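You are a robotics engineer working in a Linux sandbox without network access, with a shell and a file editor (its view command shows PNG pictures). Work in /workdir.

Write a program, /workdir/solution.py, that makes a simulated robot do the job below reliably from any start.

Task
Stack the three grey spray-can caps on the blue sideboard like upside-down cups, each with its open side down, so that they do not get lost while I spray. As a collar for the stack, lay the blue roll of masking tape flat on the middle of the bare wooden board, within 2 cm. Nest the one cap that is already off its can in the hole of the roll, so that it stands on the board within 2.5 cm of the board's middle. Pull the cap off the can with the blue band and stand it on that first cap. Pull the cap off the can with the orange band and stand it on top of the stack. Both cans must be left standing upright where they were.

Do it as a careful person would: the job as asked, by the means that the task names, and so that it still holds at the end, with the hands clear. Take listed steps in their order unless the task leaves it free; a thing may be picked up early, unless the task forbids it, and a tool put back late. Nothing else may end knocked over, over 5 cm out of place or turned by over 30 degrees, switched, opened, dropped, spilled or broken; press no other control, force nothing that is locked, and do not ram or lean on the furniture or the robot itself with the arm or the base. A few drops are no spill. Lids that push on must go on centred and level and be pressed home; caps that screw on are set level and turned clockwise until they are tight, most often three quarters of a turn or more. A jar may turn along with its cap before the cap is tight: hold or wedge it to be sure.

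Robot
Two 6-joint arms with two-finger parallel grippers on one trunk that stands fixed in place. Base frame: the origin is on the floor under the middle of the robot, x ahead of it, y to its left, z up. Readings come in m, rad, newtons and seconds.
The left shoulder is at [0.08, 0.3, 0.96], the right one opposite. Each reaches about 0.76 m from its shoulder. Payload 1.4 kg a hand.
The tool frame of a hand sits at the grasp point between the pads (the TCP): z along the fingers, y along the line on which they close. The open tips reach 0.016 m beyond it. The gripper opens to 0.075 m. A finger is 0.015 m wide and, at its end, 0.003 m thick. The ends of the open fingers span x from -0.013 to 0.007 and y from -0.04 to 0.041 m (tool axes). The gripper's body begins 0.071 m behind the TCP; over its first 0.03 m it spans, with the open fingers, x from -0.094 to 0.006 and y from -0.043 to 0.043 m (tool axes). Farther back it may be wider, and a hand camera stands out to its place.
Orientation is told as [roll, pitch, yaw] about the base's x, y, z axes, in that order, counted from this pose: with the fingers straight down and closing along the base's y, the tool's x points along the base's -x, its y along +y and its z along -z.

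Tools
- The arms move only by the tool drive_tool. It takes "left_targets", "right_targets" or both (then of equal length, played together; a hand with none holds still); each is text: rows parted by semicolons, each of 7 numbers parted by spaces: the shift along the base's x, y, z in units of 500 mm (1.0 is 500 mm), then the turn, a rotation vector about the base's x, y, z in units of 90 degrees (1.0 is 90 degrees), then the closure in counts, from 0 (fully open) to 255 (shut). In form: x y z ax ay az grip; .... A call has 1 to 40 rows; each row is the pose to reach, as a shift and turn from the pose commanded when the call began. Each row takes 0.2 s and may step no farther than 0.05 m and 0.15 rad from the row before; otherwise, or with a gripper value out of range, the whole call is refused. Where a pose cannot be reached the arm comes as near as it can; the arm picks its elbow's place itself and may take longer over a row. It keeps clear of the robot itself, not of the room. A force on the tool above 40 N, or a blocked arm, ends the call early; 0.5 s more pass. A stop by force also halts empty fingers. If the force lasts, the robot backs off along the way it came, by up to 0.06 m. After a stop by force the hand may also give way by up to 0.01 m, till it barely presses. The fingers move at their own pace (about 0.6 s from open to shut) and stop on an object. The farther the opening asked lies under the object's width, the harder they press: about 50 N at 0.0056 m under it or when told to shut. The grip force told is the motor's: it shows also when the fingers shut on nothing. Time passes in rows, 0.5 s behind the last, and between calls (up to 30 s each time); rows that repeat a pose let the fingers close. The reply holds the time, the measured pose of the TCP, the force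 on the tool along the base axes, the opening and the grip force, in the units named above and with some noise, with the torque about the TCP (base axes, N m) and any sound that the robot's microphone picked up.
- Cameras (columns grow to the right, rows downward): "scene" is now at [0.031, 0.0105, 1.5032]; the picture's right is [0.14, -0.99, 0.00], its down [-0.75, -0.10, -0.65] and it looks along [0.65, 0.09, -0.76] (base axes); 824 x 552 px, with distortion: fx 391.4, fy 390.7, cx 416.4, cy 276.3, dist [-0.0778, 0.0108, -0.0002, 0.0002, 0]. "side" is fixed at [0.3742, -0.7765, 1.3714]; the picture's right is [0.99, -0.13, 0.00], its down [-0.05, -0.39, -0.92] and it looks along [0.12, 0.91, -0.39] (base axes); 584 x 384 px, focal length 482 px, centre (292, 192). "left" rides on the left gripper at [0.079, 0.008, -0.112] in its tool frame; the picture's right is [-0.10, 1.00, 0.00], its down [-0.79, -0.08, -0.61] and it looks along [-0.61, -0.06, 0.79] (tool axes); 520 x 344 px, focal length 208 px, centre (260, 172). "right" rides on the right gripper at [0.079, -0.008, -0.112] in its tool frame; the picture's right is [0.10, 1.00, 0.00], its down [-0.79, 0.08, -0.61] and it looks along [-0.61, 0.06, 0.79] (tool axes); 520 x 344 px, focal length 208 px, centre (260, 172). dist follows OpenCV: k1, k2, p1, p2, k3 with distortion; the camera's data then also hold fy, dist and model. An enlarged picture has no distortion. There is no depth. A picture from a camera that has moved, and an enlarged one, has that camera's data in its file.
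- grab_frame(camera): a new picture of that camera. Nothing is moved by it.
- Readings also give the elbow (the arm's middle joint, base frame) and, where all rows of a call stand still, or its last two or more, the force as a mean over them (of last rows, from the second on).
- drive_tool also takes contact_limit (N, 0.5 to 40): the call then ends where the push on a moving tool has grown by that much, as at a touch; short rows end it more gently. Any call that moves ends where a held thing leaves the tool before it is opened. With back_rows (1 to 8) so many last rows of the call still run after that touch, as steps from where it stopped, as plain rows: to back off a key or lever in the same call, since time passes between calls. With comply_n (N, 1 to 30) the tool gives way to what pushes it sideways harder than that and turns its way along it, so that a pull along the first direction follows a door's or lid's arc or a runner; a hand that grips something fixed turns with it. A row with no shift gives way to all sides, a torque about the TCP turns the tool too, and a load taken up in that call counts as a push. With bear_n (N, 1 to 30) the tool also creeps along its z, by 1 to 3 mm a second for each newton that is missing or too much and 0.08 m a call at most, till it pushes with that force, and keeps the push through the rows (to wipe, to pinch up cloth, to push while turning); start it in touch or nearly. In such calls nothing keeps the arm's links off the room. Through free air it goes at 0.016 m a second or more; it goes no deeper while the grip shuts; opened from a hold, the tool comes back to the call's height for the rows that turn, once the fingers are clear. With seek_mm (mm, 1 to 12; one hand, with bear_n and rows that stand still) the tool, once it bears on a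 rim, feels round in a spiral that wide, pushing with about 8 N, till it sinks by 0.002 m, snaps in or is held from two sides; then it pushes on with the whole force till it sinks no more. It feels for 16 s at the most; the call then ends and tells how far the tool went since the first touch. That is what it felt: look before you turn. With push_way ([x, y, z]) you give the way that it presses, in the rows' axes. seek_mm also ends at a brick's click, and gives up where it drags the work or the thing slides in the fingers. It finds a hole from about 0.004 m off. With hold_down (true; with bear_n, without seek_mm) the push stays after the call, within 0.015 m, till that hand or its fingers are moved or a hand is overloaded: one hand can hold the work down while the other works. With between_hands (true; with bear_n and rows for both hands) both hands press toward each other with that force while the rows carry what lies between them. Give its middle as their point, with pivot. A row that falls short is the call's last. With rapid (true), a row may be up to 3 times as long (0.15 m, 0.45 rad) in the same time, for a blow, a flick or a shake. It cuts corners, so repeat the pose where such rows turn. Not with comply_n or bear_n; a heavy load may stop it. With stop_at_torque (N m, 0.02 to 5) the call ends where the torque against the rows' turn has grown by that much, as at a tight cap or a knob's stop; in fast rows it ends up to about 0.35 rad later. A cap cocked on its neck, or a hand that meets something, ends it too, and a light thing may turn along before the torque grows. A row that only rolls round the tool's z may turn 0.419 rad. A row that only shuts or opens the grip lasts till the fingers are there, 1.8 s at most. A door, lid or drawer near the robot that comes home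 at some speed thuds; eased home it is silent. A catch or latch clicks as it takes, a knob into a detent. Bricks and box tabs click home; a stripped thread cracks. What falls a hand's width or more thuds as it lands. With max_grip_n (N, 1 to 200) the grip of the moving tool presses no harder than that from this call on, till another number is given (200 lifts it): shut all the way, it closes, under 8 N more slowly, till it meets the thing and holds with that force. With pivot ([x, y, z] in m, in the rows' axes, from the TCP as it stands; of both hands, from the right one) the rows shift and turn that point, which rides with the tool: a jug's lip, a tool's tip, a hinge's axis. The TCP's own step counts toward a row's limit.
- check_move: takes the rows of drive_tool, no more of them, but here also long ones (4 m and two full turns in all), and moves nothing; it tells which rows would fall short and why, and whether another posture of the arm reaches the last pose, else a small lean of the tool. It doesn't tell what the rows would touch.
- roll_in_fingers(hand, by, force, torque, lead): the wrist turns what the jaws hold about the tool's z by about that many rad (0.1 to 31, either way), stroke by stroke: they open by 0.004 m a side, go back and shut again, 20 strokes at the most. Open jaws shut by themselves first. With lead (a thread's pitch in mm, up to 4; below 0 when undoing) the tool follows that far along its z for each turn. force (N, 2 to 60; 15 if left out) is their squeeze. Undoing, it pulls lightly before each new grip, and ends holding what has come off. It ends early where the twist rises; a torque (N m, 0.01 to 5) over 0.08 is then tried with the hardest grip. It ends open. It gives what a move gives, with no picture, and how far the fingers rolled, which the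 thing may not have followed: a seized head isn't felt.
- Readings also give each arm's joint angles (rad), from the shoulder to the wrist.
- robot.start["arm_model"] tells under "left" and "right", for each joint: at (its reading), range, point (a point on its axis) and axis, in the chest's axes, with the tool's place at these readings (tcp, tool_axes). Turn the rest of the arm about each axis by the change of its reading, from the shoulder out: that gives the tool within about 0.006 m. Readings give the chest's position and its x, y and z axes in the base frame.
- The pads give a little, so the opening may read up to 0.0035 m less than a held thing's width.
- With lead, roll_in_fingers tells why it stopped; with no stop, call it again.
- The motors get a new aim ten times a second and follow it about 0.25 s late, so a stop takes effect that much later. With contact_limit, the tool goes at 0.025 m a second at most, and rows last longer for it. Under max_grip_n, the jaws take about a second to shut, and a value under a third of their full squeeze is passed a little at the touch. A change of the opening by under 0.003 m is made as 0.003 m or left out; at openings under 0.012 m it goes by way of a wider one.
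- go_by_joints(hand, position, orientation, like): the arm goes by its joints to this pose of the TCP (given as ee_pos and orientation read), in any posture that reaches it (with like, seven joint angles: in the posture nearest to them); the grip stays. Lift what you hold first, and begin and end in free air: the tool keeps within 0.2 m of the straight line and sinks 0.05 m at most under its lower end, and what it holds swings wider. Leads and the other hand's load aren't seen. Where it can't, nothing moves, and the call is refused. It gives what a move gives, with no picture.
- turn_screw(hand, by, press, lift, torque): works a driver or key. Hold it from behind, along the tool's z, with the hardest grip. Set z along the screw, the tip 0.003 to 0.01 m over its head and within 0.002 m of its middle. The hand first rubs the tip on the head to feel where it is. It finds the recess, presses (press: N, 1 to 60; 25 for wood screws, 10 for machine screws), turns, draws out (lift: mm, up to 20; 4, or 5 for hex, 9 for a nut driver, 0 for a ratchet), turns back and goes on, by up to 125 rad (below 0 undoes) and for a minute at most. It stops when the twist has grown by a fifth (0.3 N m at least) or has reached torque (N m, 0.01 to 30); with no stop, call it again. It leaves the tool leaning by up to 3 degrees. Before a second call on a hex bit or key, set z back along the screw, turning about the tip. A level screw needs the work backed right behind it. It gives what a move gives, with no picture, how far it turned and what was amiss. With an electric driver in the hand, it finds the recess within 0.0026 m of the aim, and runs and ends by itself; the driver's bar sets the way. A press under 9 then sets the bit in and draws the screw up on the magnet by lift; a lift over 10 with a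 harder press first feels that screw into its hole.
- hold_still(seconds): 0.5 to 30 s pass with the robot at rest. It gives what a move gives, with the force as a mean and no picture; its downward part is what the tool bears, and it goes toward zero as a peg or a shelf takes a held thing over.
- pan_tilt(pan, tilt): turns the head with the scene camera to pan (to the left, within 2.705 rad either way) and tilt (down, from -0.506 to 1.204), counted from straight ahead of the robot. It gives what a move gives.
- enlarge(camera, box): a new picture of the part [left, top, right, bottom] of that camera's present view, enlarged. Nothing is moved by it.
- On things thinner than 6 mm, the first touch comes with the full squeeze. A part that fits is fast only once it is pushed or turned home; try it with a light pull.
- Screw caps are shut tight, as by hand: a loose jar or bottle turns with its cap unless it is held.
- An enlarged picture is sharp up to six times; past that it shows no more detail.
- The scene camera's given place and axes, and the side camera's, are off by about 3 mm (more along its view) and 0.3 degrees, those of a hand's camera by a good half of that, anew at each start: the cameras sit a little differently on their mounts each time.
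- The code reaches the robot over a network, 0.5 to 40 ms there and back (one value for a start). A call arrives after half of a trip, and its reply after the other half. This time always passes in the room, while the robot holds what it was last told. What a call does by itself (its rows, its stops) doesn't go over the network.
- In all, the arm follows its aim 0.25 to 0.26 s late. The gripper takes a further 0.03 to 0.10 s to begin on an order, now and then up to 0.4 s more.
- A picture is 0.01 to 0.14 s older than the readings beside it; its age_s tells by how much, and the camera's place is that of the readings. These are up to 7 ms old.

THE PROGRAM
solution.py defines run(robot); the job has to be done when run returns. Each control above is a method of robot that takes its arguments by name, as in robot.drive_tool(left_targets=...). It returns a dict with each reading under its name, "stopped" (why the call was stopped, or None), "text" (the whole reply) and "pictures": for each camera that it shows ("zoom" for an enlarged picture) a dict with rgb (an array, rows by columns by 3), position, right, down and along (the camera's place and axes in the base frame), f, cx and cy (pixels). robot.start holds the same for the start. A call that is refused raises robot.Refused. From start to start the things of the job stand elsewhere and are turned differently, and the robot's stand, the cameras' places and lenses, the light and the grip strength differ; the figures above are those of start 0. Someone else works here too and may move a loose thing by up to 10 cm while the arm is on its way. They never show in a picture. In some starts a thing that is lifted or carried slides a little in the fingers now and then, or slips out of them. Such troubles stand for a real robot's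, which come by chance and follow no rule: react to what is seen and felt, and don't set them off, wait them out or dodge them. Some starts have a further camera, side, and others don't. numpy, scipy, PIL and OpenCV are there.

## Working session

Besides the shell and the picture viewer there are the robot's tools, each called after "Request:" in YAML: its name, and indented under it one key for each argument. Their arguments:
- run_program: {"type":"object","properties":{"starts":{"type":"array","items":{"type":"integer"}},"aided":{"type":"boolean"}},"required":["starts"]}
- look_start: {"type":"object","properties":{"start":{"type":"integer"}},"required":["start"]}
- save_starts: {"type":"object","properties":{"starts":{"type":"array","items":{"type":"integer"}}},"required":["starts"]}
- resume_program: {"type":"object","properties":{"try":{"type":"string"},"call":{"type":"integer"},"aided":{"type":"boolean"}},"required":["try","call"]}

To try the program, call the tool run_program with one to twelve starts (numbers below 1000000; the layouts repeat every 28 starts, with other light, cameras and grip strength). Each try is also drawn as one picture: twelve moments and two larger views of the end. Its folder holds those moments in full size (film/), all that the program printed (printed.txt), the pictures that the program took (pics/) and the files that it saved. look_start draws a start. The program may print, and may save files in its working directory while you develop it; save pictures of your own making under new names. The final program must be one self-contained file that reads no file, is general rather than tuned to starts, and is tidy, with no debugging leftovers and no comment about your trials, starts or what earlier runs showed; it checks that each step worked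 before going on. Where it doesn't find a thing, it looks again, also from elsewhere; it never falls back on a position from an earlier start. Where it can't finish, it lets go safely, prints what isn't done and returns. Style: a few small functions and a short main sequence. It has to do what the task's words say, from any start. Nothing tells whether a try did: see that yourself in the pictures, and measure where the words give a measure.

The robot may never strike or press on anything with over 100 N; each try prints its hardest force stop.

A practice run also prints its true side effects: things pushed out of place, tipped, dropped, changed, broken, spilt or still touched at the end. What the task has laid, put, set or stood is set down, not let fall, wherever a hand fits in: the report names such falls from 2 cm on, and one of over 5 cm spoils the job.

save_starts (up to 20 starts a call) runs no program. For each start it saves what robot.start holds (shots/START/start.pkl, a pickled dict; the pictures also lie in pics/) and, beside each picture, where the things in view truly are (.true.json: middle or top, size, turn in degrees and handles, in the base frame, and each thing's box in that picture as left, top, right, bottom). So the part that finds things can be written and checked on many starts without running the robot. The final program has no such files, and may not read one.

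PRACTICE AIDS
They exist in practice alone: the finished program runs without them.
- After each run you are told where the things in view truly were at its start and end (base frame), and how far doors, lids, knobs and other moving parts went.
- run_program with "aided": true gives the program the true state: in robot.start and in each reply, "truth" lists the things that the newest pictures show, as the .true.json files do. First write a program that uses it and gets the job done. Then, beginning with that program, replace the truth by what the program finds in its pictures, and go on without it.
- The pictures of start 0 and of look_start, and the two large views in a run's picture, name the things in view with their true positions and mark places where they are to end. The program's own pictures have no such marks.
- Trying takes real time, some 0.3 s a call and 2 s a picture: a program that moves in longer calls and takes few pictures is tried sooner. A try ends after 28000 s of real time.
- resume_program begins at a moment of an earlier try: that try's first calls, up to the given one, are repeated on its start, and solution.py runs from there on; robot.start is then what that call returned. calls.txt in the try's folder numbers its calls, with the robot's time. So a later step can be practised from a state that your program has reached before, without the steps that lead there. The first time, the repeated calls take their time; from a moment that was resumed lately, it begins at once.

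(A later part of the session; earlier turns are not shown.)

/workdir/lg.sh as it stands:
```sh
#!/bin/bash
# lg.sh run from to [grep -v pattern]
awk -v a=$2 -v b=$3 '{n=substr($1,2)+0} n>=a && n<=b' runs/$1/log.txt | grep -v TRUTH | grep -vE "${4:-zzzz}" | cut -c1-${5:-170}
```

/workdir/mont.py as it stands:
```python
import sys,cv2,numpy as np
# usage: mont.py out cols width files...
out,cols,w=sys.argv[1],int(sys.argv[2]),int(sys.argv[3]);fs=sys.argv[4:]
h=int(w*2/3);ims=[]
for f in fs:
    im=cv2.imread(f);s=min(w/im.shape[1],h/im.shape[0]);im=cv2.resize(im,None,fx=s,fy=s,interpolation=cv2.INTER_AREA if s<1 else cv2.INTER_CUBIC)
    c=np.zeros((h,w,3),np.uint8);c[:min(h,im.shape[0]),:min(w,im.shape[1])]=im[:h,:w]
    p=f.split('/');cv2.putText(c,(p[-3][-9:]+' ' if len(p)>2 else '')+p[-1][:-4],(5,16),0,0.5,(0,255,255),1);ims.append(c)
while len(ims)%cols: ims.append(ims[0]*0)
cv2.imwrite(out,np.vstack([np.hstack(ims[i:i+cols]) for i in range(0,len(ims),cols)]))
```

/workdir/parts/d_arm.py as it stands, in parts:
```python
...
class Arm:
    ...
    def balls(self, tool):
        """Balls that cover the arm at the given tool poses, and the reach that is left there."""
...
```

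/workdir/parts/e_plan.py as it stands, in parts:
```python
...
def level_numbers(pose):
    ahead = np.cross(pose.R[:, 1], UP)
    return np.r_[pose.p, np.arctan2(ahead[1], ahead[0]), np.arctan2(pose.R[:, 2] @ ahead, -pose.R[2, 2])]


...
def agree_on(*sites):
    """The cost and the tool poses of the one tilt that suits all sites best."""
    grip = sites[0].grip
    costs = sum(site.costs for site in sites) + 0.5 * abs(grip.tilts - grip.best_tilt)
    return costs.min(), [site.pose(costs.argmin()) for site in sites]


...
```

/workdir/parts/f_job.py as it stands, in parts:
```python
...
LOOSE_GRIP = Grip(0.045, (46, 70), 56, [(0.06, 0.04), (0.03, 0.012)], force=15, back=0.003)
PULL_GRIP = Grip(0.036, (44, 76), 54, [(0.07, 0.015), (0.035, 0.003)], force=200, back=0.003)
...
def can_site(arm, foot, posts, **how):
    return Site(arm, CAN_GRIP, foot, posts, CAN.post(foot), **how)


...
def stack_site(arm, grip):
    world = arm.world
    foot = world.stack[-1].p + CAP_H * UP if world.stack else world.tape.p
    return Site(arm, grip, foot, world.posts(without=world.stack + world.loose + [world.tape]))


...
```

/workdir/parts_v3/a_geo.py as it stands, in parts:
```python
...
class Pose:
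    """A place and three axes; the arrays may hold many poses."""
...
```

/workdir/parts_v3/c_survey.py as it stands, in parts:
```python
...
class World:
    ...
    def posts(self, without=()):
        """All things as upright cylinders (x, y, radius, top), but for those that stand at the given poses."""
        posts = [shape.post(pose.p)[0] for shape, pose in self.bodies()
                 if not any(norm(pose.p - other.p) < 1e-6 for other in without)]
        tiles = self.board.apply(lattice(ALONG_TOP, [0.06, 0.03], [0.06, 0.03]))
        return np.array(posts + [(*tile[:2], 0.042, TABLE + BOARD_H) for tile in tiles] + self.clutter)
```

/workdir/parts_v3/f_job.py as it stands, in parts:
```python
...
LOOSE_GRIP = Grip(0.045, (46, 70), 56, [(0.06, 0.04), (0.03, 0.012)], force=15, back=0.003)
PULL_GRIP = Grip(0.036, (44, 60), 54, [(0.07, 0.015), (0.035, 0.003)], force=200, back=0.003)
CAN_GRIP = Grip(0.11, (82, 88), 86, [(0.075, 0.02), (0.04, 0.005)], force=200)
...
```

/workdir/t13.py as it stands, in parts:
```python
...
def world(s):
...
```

```bash
cd /workdir && sed -i 's/PULL_GRIP = Grip(0.036, (44, 60), 54,/PULL_GRIP = Grip(0.036, (44, 76), 54,/' parts/f_job.py && cat > t24.py <<'EOF'
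from t13 import *
for s in range(28):
    w,arms=world(s);goal=w.board.p+BOARD_H*UP;w.tape=Pose(goal);w.loose=[];out='%2d (%.2f %5.2f)'%(s,*goal[:2])
    for lv in range(3):
        out+=' |'
        for a in arms:
            c,(put,)=agree_on(stack_site(a,PULL_GRIP if lv else LOOSE_GRIP))
            out+=' %s c%4.1f t%2d s%3d'%(a.name[0],min(c,99),np.degrees(level_numbers(put)[4]).round(),a.balls(put)[2]*1e3)
        w.stack.append(Pose(goal+lv*CAP_H*UP))
        if lv<2:w.capped[['blue','orange'][lv]]=False
    out+=' | far-arm can cost'
    for n,a in(('blue',arms[1]),('orange',arms[0])):
        out+=' %4.1f'%min(99,can_site(a,w.cans[n].p,w.posts(without=[w.cans[n]])).costs.min())
    print(out)
EOF
python3 t24.py
```

```text
 0 (0.65 -0.07) | l c 0.2 t66 s 45 r c 0.0 t56 s 72 | l c 0.1 t70 s 51 r c 0.1 t54 s 53 | l c 0.2 t74 s 52 r c 0.1 t56 s 48 | far-arm can cost  1.3  0.0
 1 (0.65 -0.12) | l c 0.9 t70 s 29 r c 0.1 t56 s 88 | l c 0.4 t76 s 39 r c 0.1 t54 s 72 | l c 0.6 t76 s 31 r c 0.1 t54 s 55 | far-arm can cost  0.0  0.0
 2 (0.62 -0.03) | l c 0.0 t56 s 54 r c 0.1 t56 s 77 | l c 0.0 t58 s 52 r c 0.1 t54 s 60 | l c 0.1 t62 s 52 r c 0.1 t56 s 52 | far-arm can cost  0.0  0.0
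 3 (0.65  0.03) | l c 0.5 t52 s 40 r c 0.1 t62 s 53 | l c 0.2 t60 s 52 r c 0.1 t64 s 53 | l c 0.2 t62 s 50 r c 0.1 t68 s 54 | far-arm can cost  0.0  0.0
 4 (0.66  0.04) | l c 0.2 t56 s 47 r c 0.1 t64 s 47 | l c 0.2 t60 s 52 r c 0.1 t68 s 53 | l c 0.2 t62 s 49 r c 0.2 t72 s 54 | far-arm can cost  0.0  0.0
 5 (0.73 -0.07) | l c70.5 t70 s-18 r c 4.0 t70 s 14 | l c47.5 t76 s -8 r c 1.8 t74 s 27 | l c62.7 t76 s-15 r c 0.6 t76 s 35 | far-arm can cost  0.0  0.0
 6 (0.69  0.03) | l c 1.1 t64 s 29 r c 0.7 t68 s 31 | l c 0.2 t68 s 49 r c 0.3 t76 s 47 | l c 0.2 t72 s 50 r c 0.4 t76 s 39 | far-arm can cost  0.0  0.0
 7 (0.62  0.08) | l c 0.0 t56 s106 r c 0.1 t62 s 49 | l c 0.0 t54 s 89 r c 0.1 t64 s 49 | l c 0.0 t54 s 71 r c 0.1 t68 s 50 | far-arm can cost  0.0  0.0
 8 (0.68  0.10) | l c 0.1 t54 s 47 r c16.1 t70 s  6 | l c 0.1 t58 s 50 r c 2.6 t76 s 16 | l c 0.1 t62 s 49 r c 9.0 t76 s  9 | far-arm can cost  0.0  0.0
 9 (0.63 -0.06) | l c 0.0 t60 s 49 r c 0.0 t56 s 89 | l c 0.1 t62 s 49 r c 0.0 t54 s 72 | l c 0.1 t66 s 49 r c 0.0 t54 s 55 | far-arm can cost  0.0  0.0
10 (0.70 -0.04) | l c 2.0 t70 s 24 r c 0.9 t62 s 34 | l c 0.4 t76 s 37 r c 0.3 t66 s 41 | l c 0.6 t76 s 30 r c 0.2 t74 s 53 | far-arm can cost  0.0  0.0
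11 (0.65  0.01) | l c 0.0 t56 s 51 r c 0.0 t58 s 49 | l c 0.0 t58 s 50 r c 0.1 t62 s 55 | l c 0.1 t62 s 50 r c 0.1 t66 s 55 | far-arm can cost  0.0  0.0
12 (0.67 -0.15) | l c42.8 t70 s -5 r c 0.0 t56 s 78 | l c19.8 t76 s  4 r c 0.0 t54 s 62 | l c35.3 t76 s -2 r c 0.0 t56 s 53 | far-arm can cost  0.0 48.5
13 (0.70 -0.04) | l c 2.0 t70 s 22 r c 0.4 t66 s 44 | l c 0.5 t76 s 32 r c 0.2 t68 s 47 | l c 1.1 t76 s 25 r c 0.2 t72 s 51 | far-arm can cost  0.0  0.0
14 (0.65  0.05) | l c 0.0 t56 s 69 r c 1.1 t66 s 31 | l c 0.0 t54 s 52 r c 0.6 t74 s 45 | l c 0.0 t58 s 52 r c 0.6 t76 s 41 | far-arm can cost 21.1  0.0
15 (0.69  0.10) | l c 0.7 t64 s 40 r c20.8 t70 s  4 | l c 0.2 t62 s 50 r c 2.9 t76 s 14 | l c 0.2 t66 s 50 r c13.9 t76 s  7 | far-arm can cost  0.0  0.0
16 (0.64 -0.02) | l c 0.0 t58 s 51 r c 0.0 t56 s 65 | l c 0.1 t60 s 50 r c 0.1 t54 s 48 | l c 0.1 t64 s 50 r c 0.1 t60 s 55 | far-arm can cost  0.0  0.0
17 (0.65  0.01) | l c 0.1 t58 s 50 r c 0.0 t60 s 53 | l c 0.1 t62 s 55 r c 0.1 t62 s 52 | l c 0.2 t64 s 51 r c 0.1 t66 s 52 | far-arm can cost  0.0  0.1
18 (0.65  0.07) | l c 0.1 t56 s 58 r c 0.4 t64 s 35 | l c 0.1 t56 s 53 r c 0.2 t72 s 51 | l c 0.2 t60 s 53 r c 0.2 t76 s 53 | far-arm can cost  0.0  0.0
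19 (0.68  0.04) | l c 0.1 t60 s 54 r c 0.8 t66 s 30 | l c 0.1 t62 s 53 r c 0.3 t76 s 50 | l c 0.1 t66 s 53 r c 0.3 t76 s 45 | far-arm can cost  1.8  0.0
20 (0.63 -0.01) | l c 0.0 t56 s 55 r c 0.0 t56 s 63 | l c 0.0 t58 s 54 r c 0.0 t56 s 54 | l c 0.1 t62 s 53 r c 0.1 t60 s 54 | far-arm can cost  0.0  0.0
21 (0.65  0.06) | l c 0.0 t56 s 73 r c 3.7 t56 s 16 | l c 0.0 t54 s 56 r c 0.7 t64 s 33 | l c 0.0 t58 s 56 r c 0.3 t76 s 52 | far-arm can cost  0.2  0.1
22 (0.63 -0.10) | l c 1.0 t66 s 32 r c 0.1 t56 s103 | l c 0.3 t70 s 46 r c 0.1 t54 s 86 | l c 0.2 t76 s 55 r c 0.1 t54 s 68 | far-arm can cost  0.1  0.0
23 (0.66  0.03) | l c 0.0 t58 s 52 r c 0.1 t64 s 47 | l c 0.1 t60 s 51 r c 0.1 t68 s 52 | l c 0.1 t64 s 51 r c 0.2 t72 s 53 | far-arm can cost  0.0  0.0
24 (0.70 -0.05) | l c 2.3 t70 s 19 r c 0.9 t64 s 31 | l c 0.6 t76 s 30 r c 0.3 t70 s 48 | l c 1.6 t76 s 22 r c 0.2 t72 s 52 | far-arm can cost  0.0  0.0
25 (0.66 -0.01) | l c 0.1 t62 s 49 r c 0.1 t62 s 55 | l c 0.1 t64 s 49 r c 0.1 t64 s 54 | l c 0.1 t68 s 50 r c 0.1 t68 s 55 | far-arm can cost  0.0  0.0
26 (0.66 -0.14) | l c14.8 t70 s  7 r c 0.0 t56 s 91 | l c 2.4 t76 s 17 r c 0.0 t54 s 74 | l c 7.5 t76 s 10 r c 0.0 t54 s 57 | far-arm can cost  0.0  0.0
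27 (0.66  0.21) | l c 0.1 t52 s 87 r c99.0 t70 s-32 | l c 0.1 t54 s 81 r c77.8 t76 s-22 | l c 0.1 t54 s 67 r c92.6 t76 s-29 | far-arm can cost  0.1  0.0
```

```bash
cd /workdir && grep -nE "fit (CAN|BARE_CAN) hand" runs/029_start{5,9,15}/log.txt | cut -c1-150 | head -50
```

```text
runs/029_start5/log.txt:74:#45 86s   fit CAN hand [ 0.5527 -0.1825  0.8183] d [ 27.4 -19.2  18.3] tilt 0.0 q 0.73
runs/029_start5/log.txt:95:#56 111s   fit CAN hand [ 0.552  -0.1843  0.8298] d [ 27.5 -20.6  29.8] tilt 0.0 q 0.75
runs/029_start5/log.txt:116:#67 137s   fit CAN hand [ 0.53   -0.1676  0.806 ] d [ 3.9 -4.8  6. ] tilt 0.0 q 0.72
runs/029_start5/log.txt:119:#75 144s   fit CAN hand [ 0.5274 -0.161   0.802 ] d [1.3 1.8 2. ] tilt 0.0 q 0.77
runs/029_start5/log.txt:121:#77 145s   fit CAN hand [ 0.527  -0.1619  0.7996] d [ 0.9  0.9 -0.4] tilt 0.0 q 0.75
runs/029_start5/log.txt:123:#81 148s   fit CAN hand [ 0.5247 -0.1628  0.8029] d [-1.4 -0.   2.9] tilt 0.0 q 0.77
runs/029_start5/log.txt:125:#87 152s   fit CAN hand [ 0.5253 -0.1632  0.7976] d [-0.8 -0.5 -2.4] tilt 0.0 q 0.76
runs/029_start5/log.txt:127:#95 157s   fit CAN hand [ 0.5255 -0.1637  0.8012] d [-0.6 -1.   1.2] tilt 0.0 q 0.78
runs/029_start5/log.txt:129:#97 159s   fit CAN hand [ 0.5254 -0.1635  0.7993] d [-0.7 -0.7 -0.7] tilt 0.8 q 0.87
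runs/029_start5/log.txt:140:#106 166s   fit CAN hand [ 0.526  -0.1641  0.8204] d [ 0.4 -0.2 -1. ] tilt 0.2 q 0.87
runs/029_start5/log.txt:143:#108 170s   fit CAN hand [ 0.4966 -0.2577  0.8462] d [-0.6  0.1 -1. ] tilt 0.3 q 0.87
runs/029_start5/log.txt:324:#284 348s   fit CAN hand [0.4767 0.2922 0.8023] d [6.1 1.5 2.3] tilt 0.0 q 0.85
runs/029_start5/log.txt:327:#288 351s   fit CAN hand [0.4698 0.2915 0.7991] d [-0.8  0.8 -0.9] tilt 0.0 q 0.86
runs/029_start5/log.txt:329:#293 355s   fit CAN hand [0.4693 0.2898 0.8033] d [-1.3 -0.9  3.3] tilt 0.0 q 0.87
runs/029_start5/log.txt:331:#298 358s   fit CAN hand [0.4711 0.2896 0.7952] d [ 0.4 -1.1 -4.8] tilt 0.0 q 0.86
runs/029_start5/log.txt:333:#300 359s   fit CAN hand [0.4706 0.2901 0.806 ] d [-0.1 -0.6  6. ] tilt 0.0 q 0.94
runs/029_start5/log.txt:336:#302 360s   fit CAN hand [0.469  0.2908 0.8   ] d [-1.6  0.  -0. ] tilt 0.6 q 0.92
runs/029_start5/log.txt:342:#306 363s   fit CAN hand [0.4667 0.2905 0.8215] d [ 0.  -0.1  3.2] tilt 0.2 q 0.93
runs/029_start5/log.txt:346:#309 376s   fit CAN hand [0.4132 0.024  0.8327] d [-1.5 -4.7 -9.7] tilt 2.2 q 0.81
runs/029_start5/log.txt:437:#379 442s   fit BARE_CAN hand [0.449  0.0425 0.8125] d [ -1.1   6.  -11.1] tilt 2.2 q 0.91
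runs/029_start5/log.txt:441:#382 455s   fit BARE_CAN hand [0.453  0.3171 0.8312] d [ 0.5  0.1 -7.3] tilt 0.6 q 0.88
runs/029_start9/log.txt:196:#163 210s   fit CAN hand [0.5415 0.208  0.8024] d [6.3 0.  2.4] tilt 0.0 q 0.85
runs/029_start9/log.txt:199:#170 215s   fit CAN hand [0.5341 0.2083 0.7958] d [-1.   0.3 -4.2] tilt 0.0 q 0.82
runs/029_start9/log.txt:201:#176 219s   fit CAN hand [0.5352 0.2072 0.8002] d [ 0.1 -0.8  0.2] tilt 0.0 q 0.84
runs/029_start9/log.txt:203:#179 221s   fit CAN hand [0.5327 0.2086 0.7931] d [-2.4  0.6 -6.9] tilt 0.0 q 0.84
runs/029_start9/log.txt:205:#192 230s   fit CAN hand [0.5358 0.2076 0.8005] d [ 0.7 -0.4  0.5] tilt 0.0 q 0.82
runs/029_start9/log.txt:207:#194 232s   fit CAN hand [0.5338 0.2092 0.8031] d [-1.3  1.2  3.1] tilt 1.0 q 0.91
runs/029_start9/log.txt:257:#227 274s   fit CAN hand [0.5428 0.2086 0.8036] d [5.1 0.1 3.6] tilt 0.0 q 0.80
runs/029_start9/log.txt:260:#231 277s   fit CAN hand [0.5377 0.2105 0.7952] d [ 0.   2.1 -4.8] tilt 0.0 q 0.82
runs/029_start9/log.txt:262:#233 278s   fit CAN hand [0.5381 0.2089 0.8002] d [0.4 0.4 0.2] tilt 0.0 q 0.84
runs/029_start9/log.txt:264:#235 279s   fit CAN hand [0.536  0.2084 0.8068] d [-1.7 -0.1  6.8] tilt 0.0 q 0.73
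runs/029_start9/log.txt:266:#238 281s   fit CAN hand [0.5362 0.207  0.8031] d [-1.6 -1.4  3.1] tilt 0.0 q 0.69
runs/029_start9/log.txt:268:#240 282s   fit CAN hand [0.5379 0.2077 0.7957] d [ 0.2 -0.8 -4.3] tilt 0.0 q 0.65
runs/029_start9/log.txt:271:#242 284s   fit CAN hand [0.5366 0.2099 0.7922] d [-1.1  1.5 -7.8] tilt 0.5 q 0.80
runs/029_start9/log.txt:279:#248 288s   fit CAN hand [0.5351 0.2098 0.8284] d [-0.7  0.1  6.6] tilt 0.2 q 0.76
runs/029_start9/log.txt:282:#250 298s   fit CAN hand [0.4186 0.0233 0.8379] d [-4.4  1.8 -9.6] tilt 0.9 q 0.86
runs/029_start9/log.txt:367:#319 360s   fit BARE_CAN hand [0.4506 0.0363 0.8147] d [-0.8  2.7 -9.5] tilt 1.0 q 0.87
runs/029_start9/log.txt:370:#321 370s   fit BARE_CAN hand [0.5163 0.2378 0.8267] d [0.4 1.1 1.6] tilt 0.5 q 0.75
runs/029_start9/log.txt:435:#377 438s   fit CAN hand [ 0.4542 -0.2195  0.795 ] d [ 6.2  9.3 -5. ] tilt 0.0 q 0.75
runs/029_start9/log.txt:438:#380 441s   fit CAN hand [ 0.448  -0.2314  0.8005] d [-0.  -2.6  0.5] tilt 0.0 q 0.93
runs/029_start9/log.txt:440:#385 444s   fit CAN hand [ 0.4485 -0.2287  0.8001] d [0.5 0.1 0.1] tilt 0.0 q 0.91
runs/029_start9/log.txt:442:#388 446s   fit CAN hand [ 0.447  -0.2305  0.7971] d [-1.  -1.7 -2.9] tilt 0.0 q 0.92
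runs/029_start9/log.txt:444:#396 452s   fit CAN hand [ 0.4481 -0.2289  0.8009] d [ 0.1 -0.1  0.9] tilt 0.0 q 0.90
runs/029_start9/log.txt:446:#398 453s   fit CAN hand [ 0.4479 -0.2312  0.8001] d [-0.  -2.3  0.1] tilt 0.7 q 0.92
runs/029_start9/log.txt:452:#402 455s   fit CAN hand [ 0.4461 -0.2301  0.82  ] d [-0.1  0.5  0.1] tilt 0.1 q 0.89
runs/029_start9/log.txt:485:#421 494s   fit CAN hand [ 0.4802 -0.0231  0.799 ] d [ 5.6  5.4 -1. ] tilt 0.0 q 0.73
runs/029_start9/log.txt:488:#426 498s   fit CAN hand [ 0.4752 -0.0307  0.7984] d [ 0.5 -2.2 -1.6] tilt 0.0 q 0.91
runs/029_start9/log.txt:490:#431 501s   fit CAN hand [ 0.4755 -0.0299  0.7996] d [ 0.8 -1.4 -0.4] tilt 0.0 q 0.85
runs/029_start9/log.txt:492:#434 503s   fit CAN hand [ 0.4741 -0.0288  0.7988] d [-0.5 -0.3 -1.2] tilt 0.0 q 0.93
runs/029_start9/log.txt:495:#436 504s   fit CAN hand [ 0.4742 -0.029   0.8001] d [-0.5 -0.5  0.1] tilt 0.7 q 0.90
```

```bash
cd /workdir && python3 mont.py /tmp/m.jpg 3 520 runs/029_start5/fits/045_* runs/029_start5/fits/077_* runs/029_start5/fits/095_* runs/029_start5/fits/379_* runs/029_start9/fits/227_* runs/029_start9/fits/233_*; ls runs/029_start5/pics | head -80 | tr '\n' ' '
```

```text
000_left.json 000_left.png 000_right.json 000_right.png 000_scene.json 000_scene.png 000_side.json 000_side.png 002_left.json 002_left.png 003_right.json 003_right.png 006_scene.json 006_scene.png 007_zoom.json 007_zoom.png 008_zoom.json 008_zoom.png 009_zoom.json 009_zoom.png 010_zoom.json 010_zoom.png 011_zoom.json 011_zoom.png 012_zoom.json 012_zoom.png 015_left.json 015_left.png 017_left.json 017_left.png 020_left.json 020_left.png 025_right.json 025_right.png 027_right.json 027_right.png 030_right.json 030_right.png 033_right.json 033_right.png 037_scene.json 037_scene.png 038_zoom.json 038_zoom.png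 039_zoom.json 039_zoom.png 040_zoom.json 040_zoom.png 041_zoom.json 041_zoom.png 042_zoom.json 042_zoom.png 043_zoom.json 043_zoom.png 046_scene.json 046_scene.png 047_zoom.json 047_zoom.png 048_zoom.json 048_zoom.png 049_zoom.json 049_zoom.png 050_zoom.json 050_zoom.png 051_zoom.json 051_zoom.png 052_zoom.json 052_zoom.png 055_left.json 055_left.png 059_scene.json 059_scene.png 060_zoom.json 060_zoom.png 061_zoom.json 061_zoom.png 062_zoom.json 062_zoom.png 063_zoom.json 063_zoom.png 
```

View /tmp/m.jpg

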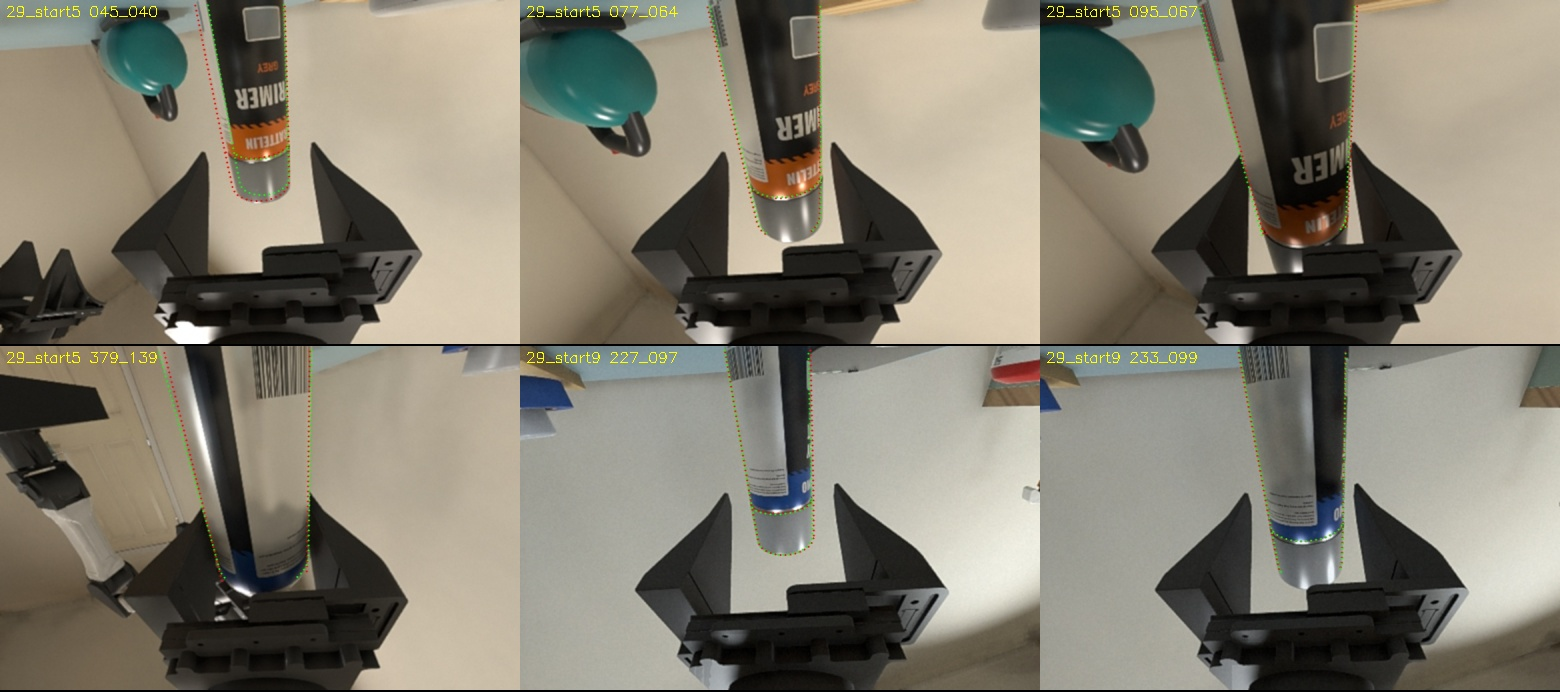

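```bash
cd /workdir && ./lg.sh 029_start5 95 135 "fit .* scene"; echo; grep -nE "down [lr]|slid|Setback" runs/029_start{5,9,10,14,15,16}/log.txt | cut -c1-190 | grep -v "did not get" | head -70
```

```text
#95 157s   fit CAN hand [ 0.5255 -0.1637  0.8012] d [-0.6 -1.   1.2] tilt 0.0 q 0.78
#96 159s   grip l (0, 200) -> 0.0648 52.6
#97 159s   fit CAN hand [ 0.5254 -0.1635  0.7993] d [-0.7 -0.7 -0.7] tilt 0.8 q 0.87
#97 159s > carry_can left orange
#98 160s     T ('spray ', [0.526, -0.162, 0.89], 1) ('lid', [0.527, -0.163, 0.973], 1)
#99 161s     T ('spray ', [0.523, -0.159, 0.891], 4) ('lid', [0.527, -0.164, 0.975], 4)
#100 162s     T ('spray ', [0.525, -0.161, 0.895], 5) ('lid', [0.529, -0.166, 0.979], 5)
#101 163s     T ('spray ', [0.527, -0.164, 0.903], 3) ('lid', [0.53, -0.167, 0.986], 3)
#102 164s     T ('spray ', [0.53, -0.168, 0.915], 0) ('lid', [0.53, -0.168, 0.998], 0)
#103 164s     T ('spray ', [0.526, -0.162, 0.901], 1) ('lid', [0.526, -0.163, 0.984], 1)
#104 165s     T ('spray ', [0.525, -0.162, 0.9], 1)
#105 166s     T ('spray ', [0.528, -0.165, 0.907], 1) ('lid', [0.529, -0.167, 0.991], 1)
#105 166s   settle l [ 0.527 -0.163  0.932] yt [-20.  85.] calls 8 miss [ 1.1 -1.7 -0.6] lead [ 5. -8. 65.] slack 86
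#106 166s   fit CAN hand [ 0.526  -0.1641  0.8204] d [ 0.4 -0.2 -1. ] tilt 0.2 q 0.87
#106 166s   route l [ 0.497 -0.253  0.936] [-27.  85.] n 6 cost 0.1 0.1 0.0 cpu 1.8
#107 170s     T ('spray ', [0.496, -0.257, 0.932], 2) ('lid', [0.494, -0.256, 1.015], 2)
#108 170s   fit CAN hand [ 0.4966 -0.2577  0.8462] d [-0.6  0.1 -1. ] tilt 0.3 q 0.87
#108 170s > stand_can left
#109 171s     T ('spray ', [0.496, -0.257, 0.931], 2) ('lid', [0.494, -0.256, 1.014], 2)
#110 172s     T ('spray ', [0.495, -0.257, 0.927], 1) ('lid', [0.494, -0.257, 1.01], 1)
#111 173s     T ('spray ', [0.495, -0.257, 0.926], 1)
#112 173s     T ('spray ', [0.494, -0.257, 0.924], 1) ('lid', [0.493, -0.257, 1.008], 1)
#113 174s     T ('spray ', [0.494, -0.257, 0.923], 1) ('lid', [0.493, -0.257, 1.006], 1)
#114 175s     T ('spray ', [0.494, -0.257, 0.921], 1) ('lid', [0.493, -0.257, 1.004], 1)
#115 175s     T ('spray ', [0.494, -0.255, 0.916], 1) ('lid', [0.493, -0.256, 0.999], 1)
#116 176s     T ('spray ', [0.493, -0.255, 0.913], 1) ('lid', [0.492, -0.256, 0.997], 1)
#117 177s     T ('spray ', [0.493, -0.255, 0.905], 1) ('lid', [0.493, -0.256, 0.989], 1)
#118 178s     T ('spray ', [0.493, -0.254, 0.901], 1) ('lid', [0.493, -0.256, 0.985], 1)
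#119 178s     T ('spray ', [0.493, -0.254, 0.896], 1) ('lid', [0.493, -0.256, 0.98], 1)
#120 179s     T ('spray ', [0.494, -0.255, 0.892], 1) ('lid', [0.493, -0.257, 0.976], 1)
#121 180s     T ('spray ', [0.494, -0.255, 0.891], 1) ('lid', [0.493, -0.257, 0.975], 1)
#122 180s     T ('spray ', [0.494, -0.255, 0.89], 1) ('lid', [0.493, -0.257, 0.973], 1)
#123 181s     T ('spray ', [0.494, -0.256, 0.89], 1)
#124 182s     T ('spray ', [0.495, -0.256, 0.89], 1)
#126 183s     T ('spray ', [0.495, -0.257, 0.89], 1) ('lid', [0.493, -0.257, 0.974], 1)
#127 184s     T ('spray ', [0.495, -0.257, 0.89], 2) ('lid', [0.493, -0.256, 0.974], 2)
#128 185s     T ('lid', [0.493, -0.255, 0.974], 2)

runs/029_start5/log.txt:75:#45 86s Setback: the left hand does not see the thing where it was.
runs/029_start5/log.txt:96:#56 111s Setback: the left hand does not see the thing where it was.
runs/029_start5/log.txt:166:#142 195s   down l calls 34 miss [ 0.1 -0.4  4.8] lead [ 2.  4. -1.] F [2.4, -6.0, -0.9]
runs/029_start5/log.txt:221:#187 249s   down r calls 10 miss [3.8 0.2 1.1] lead [ 1. -2. -2.] F [-7.3, -1.2, -0.4]
runs/029_start5/log.txt:302:#272 323s   down r calls 15 miss [-1.  -0.4  1.9] lead [ 1. -1. -4.] F [-2.2, -1.1, -0.1]
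runs/029_start5/log.txt:365:#332 394s   down l calls 23 miss [ 1.1 -1.1  4.3] lead [ 2. -0. -1.] F [-3.2, 1.4, 0.2]
runs/029_start5/log.txt:460:#403 471s   down l calls 21 miss [ 1.4 -0.1  0.8] lead [ 1. -2. -2.] F [-0.3, 0.8, 1.5]
runs/029_start5/log.txt:485:#425 505s   down r calls 17 miss [ 2.5  2.1 -2.5] lead [-3. -2. -5.] F [-0.1, 0.0, -1.8]
runs/029_start5/log.txt:594:#511 579s Setback: the right arm does not get there.
runs/029_start5/log.txt:626:#539 622s   down r calls 24 miss [ 2.5  2.7 -1. ] lead [ -6.  -3. -32.] F [-1.7, -1.3, 0.4]
runs/029_start5/log.txt:667:#577 667s Setback: the right hand does not see the thing where it was.
runs/029_start5/log.txt:697:#605 703s   down r calls 25 miss [ 0.6 -0.4  0.5] lead [ -6.  -1. -31.] F [2.2, 1.5, 2.5]
runs/029_start5/log.txt:722:#625 734s Setback: the right arm is held up.
runs/029_start5/log.txt:761:#658 778s Setback: the right hand does not see the thing where it was.
runs/029_start5/log.txt:789:#685 816s   down r calls 24 miss [ 2.1  1.  -0.3] lead [ -6.  -3. -30.] F [-0.4, -0.1, -1.1]
runs/029_start5/log.txt:830:#715 856s Setback: the right hand does not see the thing where it was.
runs/029_start5/log.txt:860:#743 894s   down r calls 25 miss [2.2 2.3 0.1] lead [ -6.  -3. -31.] F [2.6, 0.8, -2.6]
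runs/029_start5/log.txt:903:#784 942s Setback: the right hand does not see the thing where it was.
runs/029_start5/log.txt:935:#812 979s   down r calls 25 miss [ 1.3  2.3 -1.1] lead [ -5.  -2. -30.] F [-1.3, -0.5, -0.6]
runs/029_start5/log.txt:963:#835 1012s Setback: the right arm is held up.
runs/029_start5/log.txt:1007:#878 1063s Setback: the right hand does not see the thing where it was.
runs/029_start5/log.txt:1016:#887 1087s   down r calls 6 miss [ 0.3 -0.  51. ] lead [ -5.   1. -26.] F [0.4, 0.8, 0.7]
runs/029_start5/log.txt:1038:#901 1100s Setback: not all caps were found.
runs/029_start9/log.txt:109:#88 122s   down r calls 9 miss [4.4 1.6 0.7] lead [-2.  1. -2.] F [-5.2, -1.9, 1.2]
runs/029_start9/log.txt:175:#151 183s   down r calls 12 miss [-0.4  0.1  0.4] lead [ 1. -3. -8.] F [0.1, 0.3, 2.9]
runs/029_start9/log.txt:220:#205 242s Setback: the left arm is held up.
runs/029_start9/log.txt:225:#207 244s Setback: stopped in row 1 (left hand): the arm was blocked; the commanded pose is now the measured one.
runs/029_start9/log.txt:234:#215 250s   down l calls 8 miss [-1.2 -1.8 50.3] lead [-3.  2. -3.] F [4.6, 0.4, 0.3]
runs/029_start9/log.txt:304:#275 317s   down l calls 25 miss [ 1.1 -1.   2.3] lead [ 1.  0. -2.] F [-0.7, 0.2, 1.4]
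runs/029_start9/log.txt:383:#341 385s   down l calls 20 miss [ 1.  -0.2  2. ] lead [ 2. -4. -1.] F [-2.7, 1.3, 3.6]
runs/029_start9/log.txt:414:#365 411s   down r calls 7 miss [-0.6  0.2  0.6] lead [ 0. -0. -8.] F [1.3, -0.5, 1.3]
runs/029_start9/log.txt:463:#409 468s   down r calls 6 miss [-6.3  0.3 64.9] lead [ -7.   1. -10.] F [3.8, 0.6, 0.6]
runs/029_start9/log.txt:526:#470 534s   down r calls 26 miss [0.5 1.  1.6] lead [ 4. -0. -3.] F [-0.2, -1.2, 3.3]
runs/029_start9/log.txt:601:#527 591s   down r calls 23 miss [ 1.2 -0.2 -0.8] lead [ 2. -1. -1.] F [-2.6, 0.2, 4.0]
runs/029_start9/log.txt:632:#549 618s Setback: the left arm does not get there.
runs/029_start9/log.txt:652:#566 637s   down l calls 14 miss [ 2.  -2.2  1. ] lead [-1.  2. -3.] F [-0.1, 0.7, 0.9]
runs/029_start9/log.txt:737:#654 713s Setback: the right arm does not get there.
runs/029_start9/log.txt:757:#670 736s   down r calls 13 miss [2.5 2.1 0.9] lead [-1. -5. -2.] F [-1.2, 0.1, 3.5]
runs/029_start9/log.txt:825:#732 794s   down r calls 9 miss [-1.  -0.3  0.7] lead [4. 0. 4.] F [-11.9, -6.2, -2.6]
runs/029_start10/log.txt:126:#113 162s   down l calls 31 miss [ 0.6 -1.2  4.5] lead [ 0. -0. -3.] F [-1.2, 2.4, -0.6]
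runs/029_start10/log.txt:193:#165 225s   down r calls 14 miss [2.  1.1 1.3] lead [ 1.  3. -1.] F [-11.7, -5.2, 0.2]
runs/029_start10/log.txt:262:#236 292s   down r calls 14 miss [-0.5 -0.3  1.6] lead [ 0.  0. -8.] F [-7.3, -2.4, 1.2]
runs/029_start10/log.txt:314:#282 354s   down l calls 17 miss [ 0.9 -1.   3.2] lead [ 2. -0. -1.] F [-1.4, 1.9, 3.2]
runs/029_start10/log.txt:397:#346 420s   down l calls 21 miss [ 1.  -1.3  0.6] lead [ 3.  2. -2.] F [-2.4, 0.5, 1.2]
runs/029_start10/log.txt:422:#367 457s   down r calls 16 miss [3.2 2.5 1.3] lead [-4. -2. -5.] F [-1.6, 0.0, -2.6]
runs/029_start10/log.txt:501:#440 524s   down r calls 8 miss [ 0.  -0.3  1.9] lead [-0.  2. -5.] F [-2.8, -1.8, 1.3]
runs/029_start10/log.txt:559:#500 600s   down r calls 24 miss [1.3 0.9 4.5] lead [2. 2. 0.] F [-4.6, -1.2, 0.8]
runs/029_start10/log.txt:644:#566 670s   down r calls 22 miss [ 1.3 -0.9  0.9] lead [ 1.  0. -1.] F [-2.2, 0.6, 1.9]
runs/029_start10/log.txt:669:#587 712s   down l calls 16 miss [ 2.4 -1.7  0.4] lead [-4.  1. -4.] F [0.2, -0.7, -1.9]
runs/029_start10/log.txt:771:#662 786s Setback: the right arm does not get there.
runs/029_start10/log.txt:786:#681 824s   down r calls 15 miss [ 3.4  3.6 -3.1] lead [-25. -29.  -3.] F [1.1, 0.8, 9.1]
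runs/029_start14/log.txt:112:#74 112s   down l calls 10 miss [ 3.3 -1.6  2.1] lead [-1. -1. -3.] F [-4.6, 2.2, -0.1]
runs/029_start14/log.txt:181:#136 174s   down l calls 12 miss [-0.7  0.3  1.2] lead [ 0.  1. -7.] F [2.1, -1.0, 1.4]
runs/029_start14/log.txt:251:#219 261s   down l calls 22 miss [ 0.9 -1.   0.3] lead [ 1. -1. -1.] F [-0.3, 0.5, 1.6]
runs/029_start14/log.txt:317:#266 304s Setback: the cap does not come off.
runs/029_start14/log.txt:324:#271 309s   down l calls 3 miss [-2.5  1.1 -1. ] lead [ 2.  1. -3.] F [0.2, 1.5, 2.3]
runs/029_start14/log.txt:394:#331 378s   down l calls 23 miss [ 0.7 -0.8 -0.7] lead [-0. -0. -2.] F [-3.9, -0.4, 2.7]
runs/029_start14/log.txt:458:#371 415s Setback: the cap does not come off.
runs/029_start14/log.txt:463:#376 421s   down l calls 3 miss [-2.6  1.9 -1.7] lead [ 1.  0. -4.] F [-1.0, 1.4, 2.3]
runs/029_start14/log.txt:535:#434 497s   down l calls 22 miss [-0.3 -1.  -1. ] lead [-0. -2. -0.] F [-2.7, -0.3, 3.1]
runs/029_start14/log.txt:596:#471 532s Setback: the cap does not come off.
runs/029_start14/log.txt:603:#476 538s   down l calls 3 miss [-2.2  2.  -1.4] lead [ 2. -0. -3.] F [0.4, 1.7, 3.3]
runs/029_start14/log.txt:670:#526 603s   down l calls 22 miss [ 0.1 -0.9  0.1] lead [ 0. -0. -1.] F [-2.6, 0.4, 3.6]
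runs/029_start14/log.txt:740:#580 650s Setback: the cap does not come off.
runs/029_start14/log.txt:747:#585 656s   down l calls 3 miss [-2.5  1.4 -0.5] lead [ 1.  1. -3.] F [0.6, 0.0, 1.8]
runs/029_start14/log.txt:815:#647 732s   down l calls 23 miss [ 0.8 -0.5 -0.6] lead [-2. -1. -1.] F [-1.9, -0.5, 2.9]
runs/029_start14/log.txt:887:#704 782s Setback: the cap does not come off.
runs/029_start14/log.txt:894:#709 788s   down l calls 3 miss [-2.6  1.7 -1.8] lead [-1. -0. -3.] F [-2.2, 0.4, 1.2]
runs/029_start14/log.txt:960:#765 861s   down l calls 23 miss [-0.  -1.   0.2] lead [-1. -0. -1.] F [-1.5, 0.4, 2.9]
runs/029_start14/log.txt:1017:#809 902s Setback: the cap does not come off.
```

```bash
cd /workdir && ./lg.sh 029_start9 192 216 "fit .* scene"; echo ...;  ./lg.sh 029_start9 398 410 "fit .* scene"; grep -h -A12 "> carry_can" runs/029_start*/log.txt | grep settle | cut -c1-150 | head -40
```

```text
#192 230s   fit CAN hand [0.5358 0.2076 0.8005] d [ 0.7 -0.4  0.5] tilt 0.0 q 0.82
#193 232s   grip l (0, 200) -> 0.065 49.6
#194 232s   fit CAN hand [0.5338 0.2092 0.8031] d [-1.3  1.2  3.1] tilt 1.0 q 0.91
#194 232s > carry_can left blue
#195 233s     T ('spray ', [0.526, 0.207, 0.891], 4) ('lid', [0.531, 0.206, 0.975], 4)
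#196 234s     T ('spray ', [0.527, 0.206, 0.892], 5) ('lid', [0.534, 0.205, 0.975], 5)
#197 235s     T ('spray ', [0.533, 0.205, 0.903], 3) ('lid', [0.537, 0.204, 0.986], 3)
#198 236s     T ('spray ', [0.536, 0.206, 0.913], 1) ('lid', [0.537, 0.205, 0.997], 1)
#199 236s     T ('spray ', [0.536, 0.206, 0.915], 0) ('lid', [0.536, 0.205, 0.999], 0)
#200 237s     T ('spray ', [0.534, 0.206, 0.917], 1) ('lid', [0.533, 0.206, 1.0], 1)
#201 238s     T ('spray ', [0.535, 0.205, 0.889], 0) ('lid', [0.535, 0.205, 0.973], 0)
#202 239s     T ('spray ', [0.536, 0.205, 0.889], 0) ('lid', [0.537, 0.205, 0.973], 0)
#203 240s     T ('spray ', [0.536, 0.205, 0.89], 1) ('lid', [0.537, 0.205, 0.973], 1)
#204 241s     T ('spray ', [0.537, 0.205, 0.89], 1) ('lid', [0.538, 0.205, 0.973], 1)
#205 242s     T ('spray ', [0.539, 0.205, 0.89], 2) ('lid', [0.542, 0.205, 0.974], 2)
#205 242s Setback: the left arm is held up.
#205 242s > stand_can left
#206 243s     T ('spray ', [0.544, 0.204, 0.892], 5) ('lid', [0.551, 0.204, 0.975], 5)
#207 244s     T ('spray ', [0.546, 0.205, 0.892], 6) ('lid', [0.555, 0.203, 0.975], 6)
#207 244s STOP stopped in row 1 (left hand): the arm was blocked; the commanded pose is now the measured one
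#207 244s Setback: stopped in row 1 (left hand): the arm was blocked; the commanded pose is now the measured one.
#207 244s > stand_can left
#208 245s     T ('spray ', [0.549, 0.204, 0.893], 8) ('lid', [0.56, 0.203, 0.976], 8)
#209 246s     T ('spray ', [0.55, 0.204, 0.893], 8) ('lid', [0.562, 0.203, 0.976], 8)
#210 247s     T ('spray ', [0.551, 0.204, 0.893], 9) ('lid', [0.565, 0.202, 0.976], 9)
#211 247s     T ('spray ', [0.551, 0.205, 0.893], 9) ('lid', [0.565, 0.203, 0.976], 9)
#212 248s     T ('spray ', [0.552, 0.205, 0.894], 10) ('lid', [0.567, 0.203, 0.976], 10)
#214 250s     T ('spray ', [0.553, 0.205, 0.894], 10)
#215 250s     T ('spray ', [0.55, 0.205, 0.893], 9) ('lid', [0.563, 0.204, 0.976], 9)
#215 250s   down l calls 8 miss [-1.2 -1.8 50.3] lead [-3.  2. -3.] F [4.6, 0.4, 0.3]
#215 250s > let_go left
#216 252s     T ('spray ', [0.535, 0.205, 0.89], 1) ('lid', [0.535, 0.204, 0.973], 1)
#216 252s   grip l (0.075,) -> 0.075 0.1
...
#398 453s   fit CAN hand [ 0.4479 -0.2312  0.8001] d [-0.  -2.3  0.1] tilt 0.7 q 0.92
#398 453s > carry_can right orange
#399 454s     T ('spray ', [0.44, -0.229, 0.891], 4) ('lid', [0.446, -0.23, 0.975], 4)
#400 455s     T ('spray ', [0.444, -0.229, 0.901], 3) ('lid', [0.448, -0.23, 0.984], 3)
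#401 455s     T ('spray ', [0.449, -0.229, 0.909], 1) ('lid', [0.451, -0.23, 0.992], 1)
#401 455s   settle r [ 0.448 -0.229  0.933] yt [45. 82.] calls 3 miss [ 0.4  0.  -2.2] lead [13. -1. 32.] slack 48
#402 455s   fit CAN hand [ 0.4461 -0.2301  0.82  ] d [-0.1  0.5  0.1] tilt 0.1 q 0.89
#402 455s   route r [0.446 0.    0.937] [80. 82.] n 15 cost 0.2 0.2 0.0 cpu 1.1
#403 463s     T ('spray ', [0.464, -0.022, 0.892], 5) ('lid', [0.457, -0.019, 0.975], 5)
#403 463s Setback: the right arm did not get there.
#403 463s > stand_can right
#404 464s     T ('spray ', [0.468, -0.02, 0.891], 4) ('lid', [0.465, -0.014, 0.975], 4)
#405 464s     T ('spray ', [0.47, -0.018, 0.892], 5) ('lid', [0.469, -0.012, 0.975], 5)
#406 465s     T ('spray ', [0.471, -0.018, 0.892], 5) ('lid', [0.47, -0.01, 0.975], 5)
#407 466s     T ('spray ', [0.471, -0.017, 0.892], 5) ('lid', [0.471, -0.01, 0.975], 5)
#408 467s     T ('spray ', [0.472, -0.017, 0.892], 5) ('lid', [0.472, -0.009, 0.975], 5)
#409 468s     T ('spray ', [0.468, -0.016, 0.891], 4) ('lid', [0.465, -0.011, 0.975], 4)
#409 468s   down r calls 6 miss [-6.3  0.3 64.9] lead [ -7.   1. -10.] F [3.8, 0.6, 0.6]
#409 468s > let_go right
#410 469s     T ('spray ', [0.471, -0.019, 0.89], 2) ('lid', [0.469, -0.017, 0.974], 2)
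#410 469s   grip r (0.075,) -> 0.075 0.1
#79 134s   settle l [ 0.415 -0.19   0.935] yt [-55.  84.] calls 5 miss [ 0.4 -0.7  1. ] lead [ 5. -7. 57.] slack 78
#262 334s   settle l [0.422 0.18  0.934] yt [-54.  82.] calls 3 miss [ 0.5  0.2 -0. ] lead [ 9. -2. 25.] slack 42
#322 397s   settle l [ 0.418 -0.003  0.937] yt [-81.  84.] calls 3 miss [ 1.3 -0.4  0.7] lead [ 7. -6. 34.] slack 57
#473 572s   settle r [ 0.454 -0.31   0.931] yt [34. 83.] calls 3 miss [ 0.1 -0.3 -2.3] lead [11. -1. 30.] slack 47
#541 644s   settle r [ 0.5   -0.007  0.935] yt [81. 86.] calls 3 miss [ 1.5 -0.4 -0.6] lead [ 6.  4. 38.] slack 42
#194 236s   settle l [0.512 0.325 0.934] yt [-27.  82.] calls 3 miss [ 1.4 -0.7 -2. ] lead [11.  3. 36.] slack 55
#305 356s   settle l [0.456 0.125 0.934] yt [-58.  81.] calls 3 miss [ 1.8  0.7 -0.7] lead [ 8. -5. 37.] slack 58
#409 472s   settle l [0.454 0.122 0.942] yt [11. 81.] calls 3 miss [ 0.9 -1.4 -1.2] lead [ 6. -7. 36.] slack 60
#501 583s   settle l [0.454 0.124 0.932] yt [-59.  82.] calls 3 miss [ 0.3 -0.2 -3. ] lead [ 8. -5. 36.] slack 57
#621 710s   settle l [0.452 0.121 0.934] yt [-60.  81.] calls 3 miss [ 0.   0.8 -3.3] lead [ 7. -6. 39.] slack 58
#739 840s   settle l [0.452 0.118 0.929] yt [-60.  82.] calls 3 miss [ 0.   0.  -3.6] lead [ 7. -5. 39.] slack 56
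#845 960s   settle l [0.451 0.121 0.93 ] yt [10. 82.] calls 3 miss [ 0.1 -1.6 -0.7] lead [ 8. -5. 37.] slack 57
#928 1041s   settle l [0.453 0.114 0.926] yt [-83.  83.] calls 3 miss [ 1.7 -0.7  3.1] lead [-6. -8. 28.] slack 18
#1092 1225s   settle r [ 0.498 -0.071  0.93 ] yt [27. 82.] calls 5 miss [-0.4  0.2 -0.9] lead [ 8.  4. 41.] slack 47
#1153 1289s   settle r [0.454 0.003 0.93 ] yt [81. 83.] calls 4 miss [-0.4 -0.7  0.2] lead [ 4.  4. 25.] slack 45
#168 229s   settle l [0.478 0.184 0.926] yt [-50.  82.] calls 3 miss [ 2.3  0.5 -0.7] lead [ 9. -1. 31.] slack 54
#227 288s   settle l [0.465 0.014 0.926] yt [-81.  84.] calls 4 miss [0.8 0.1 0.6] lead [ 2. -4. 30.] slack 42
#394 485s   settle l [0.488 0.206 0.932] yt [17. 81.] calls 3 miss [ 0.4 -0.6 -0.9] lead [ 8. -4. 36.] slack 49
#530 644s   settle r [ 0.605 -0.125  0.933] yt [18. 81.] calls 5 miss [0.5 0.3 3.3] lead [ 9.  4. 51.] slack 63
#600 714s   settle r [0.455 0.004 0.935] yt [97. 85.] calls 3 miss [ 1.3 -0.1  0.4] lead [ 3.  4. 28.] slack 21
#188 268s   settle l [0.388 0.299 0.944] yt [40. 81.] calls 3 miss [ 1.9 -1.2  0.5] lead [ 8. -0. 24.] slack 30
#272 353s   settle l [ 0.44  -0.003  0.949] yt [-81.  84.] calls 3 miss [ 1.7 -0.6 -0.8] lead [ 6. -5. 36.] slack 53
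#355 464s   settle r [ 0.385 -0.164  0.931] yt [57. 82.] calls 3 miss [ 1.3 -0.4  1.6] lead [ 9.  1. 22.] slack 30
#418 527s   settle r [0.402 0.003 0.934] yt [81. 85.] calls 3 miss [ 2.8 -0.1 -0.5] lead [ 7.  4. 34.] slack 52
#105 166s   settle l [ 0.527 -0.163  0.932] yt [-20.  85.] calls 8 miss [ 1.1 -1.7 -0.6] lead [ 5. -8. 65.] slack 86
#305 363s   settle l [0.47  0.291 0.925] yt [33. 82.] calls 3 miss [-0.  -1.  -3.8] lead [11. -2. 33.] slack 52
#378 442s   settle l [0.445 0.037 0.929] yt [-81.  83.] calls 3 miss [ 1.5  1.1 -2.1] lead [ 8. -6. 33.] slack 43
#247 288s   settle l [0.538 0.21  0.935] yt [14. 81.] calls 5 miss [-1.1  0.1 -0.2] lead [ 9. -1. 46.] slack 62
#318 360s   settle l [0.449 0.031 0.938] yt [-81.  83.] calls 5 miss [-1.9 -0.7 -0.7] lead [ 5. -3. 33.] slack 39
#401 455s   settle r [ 0.448 -0.229  0.933] yt [45. 82.] calls 3 miss [ 0.4  0.  -2.2] lead [13. -1. 32.] slack 48
#441 509s   settle r [ 0.475 -0.028  0.932] yt [33. 82.] calls 5 miss [0.  0.4 0.7] lead [10.  5. 47.] slack 53
#501 568s   settle r [0.449 0.003 0.933] yt [81. 85.] calls 3 miss [ 1.6  1.2 -2.2] lead [ 7.  4. 37.] slack 50
```

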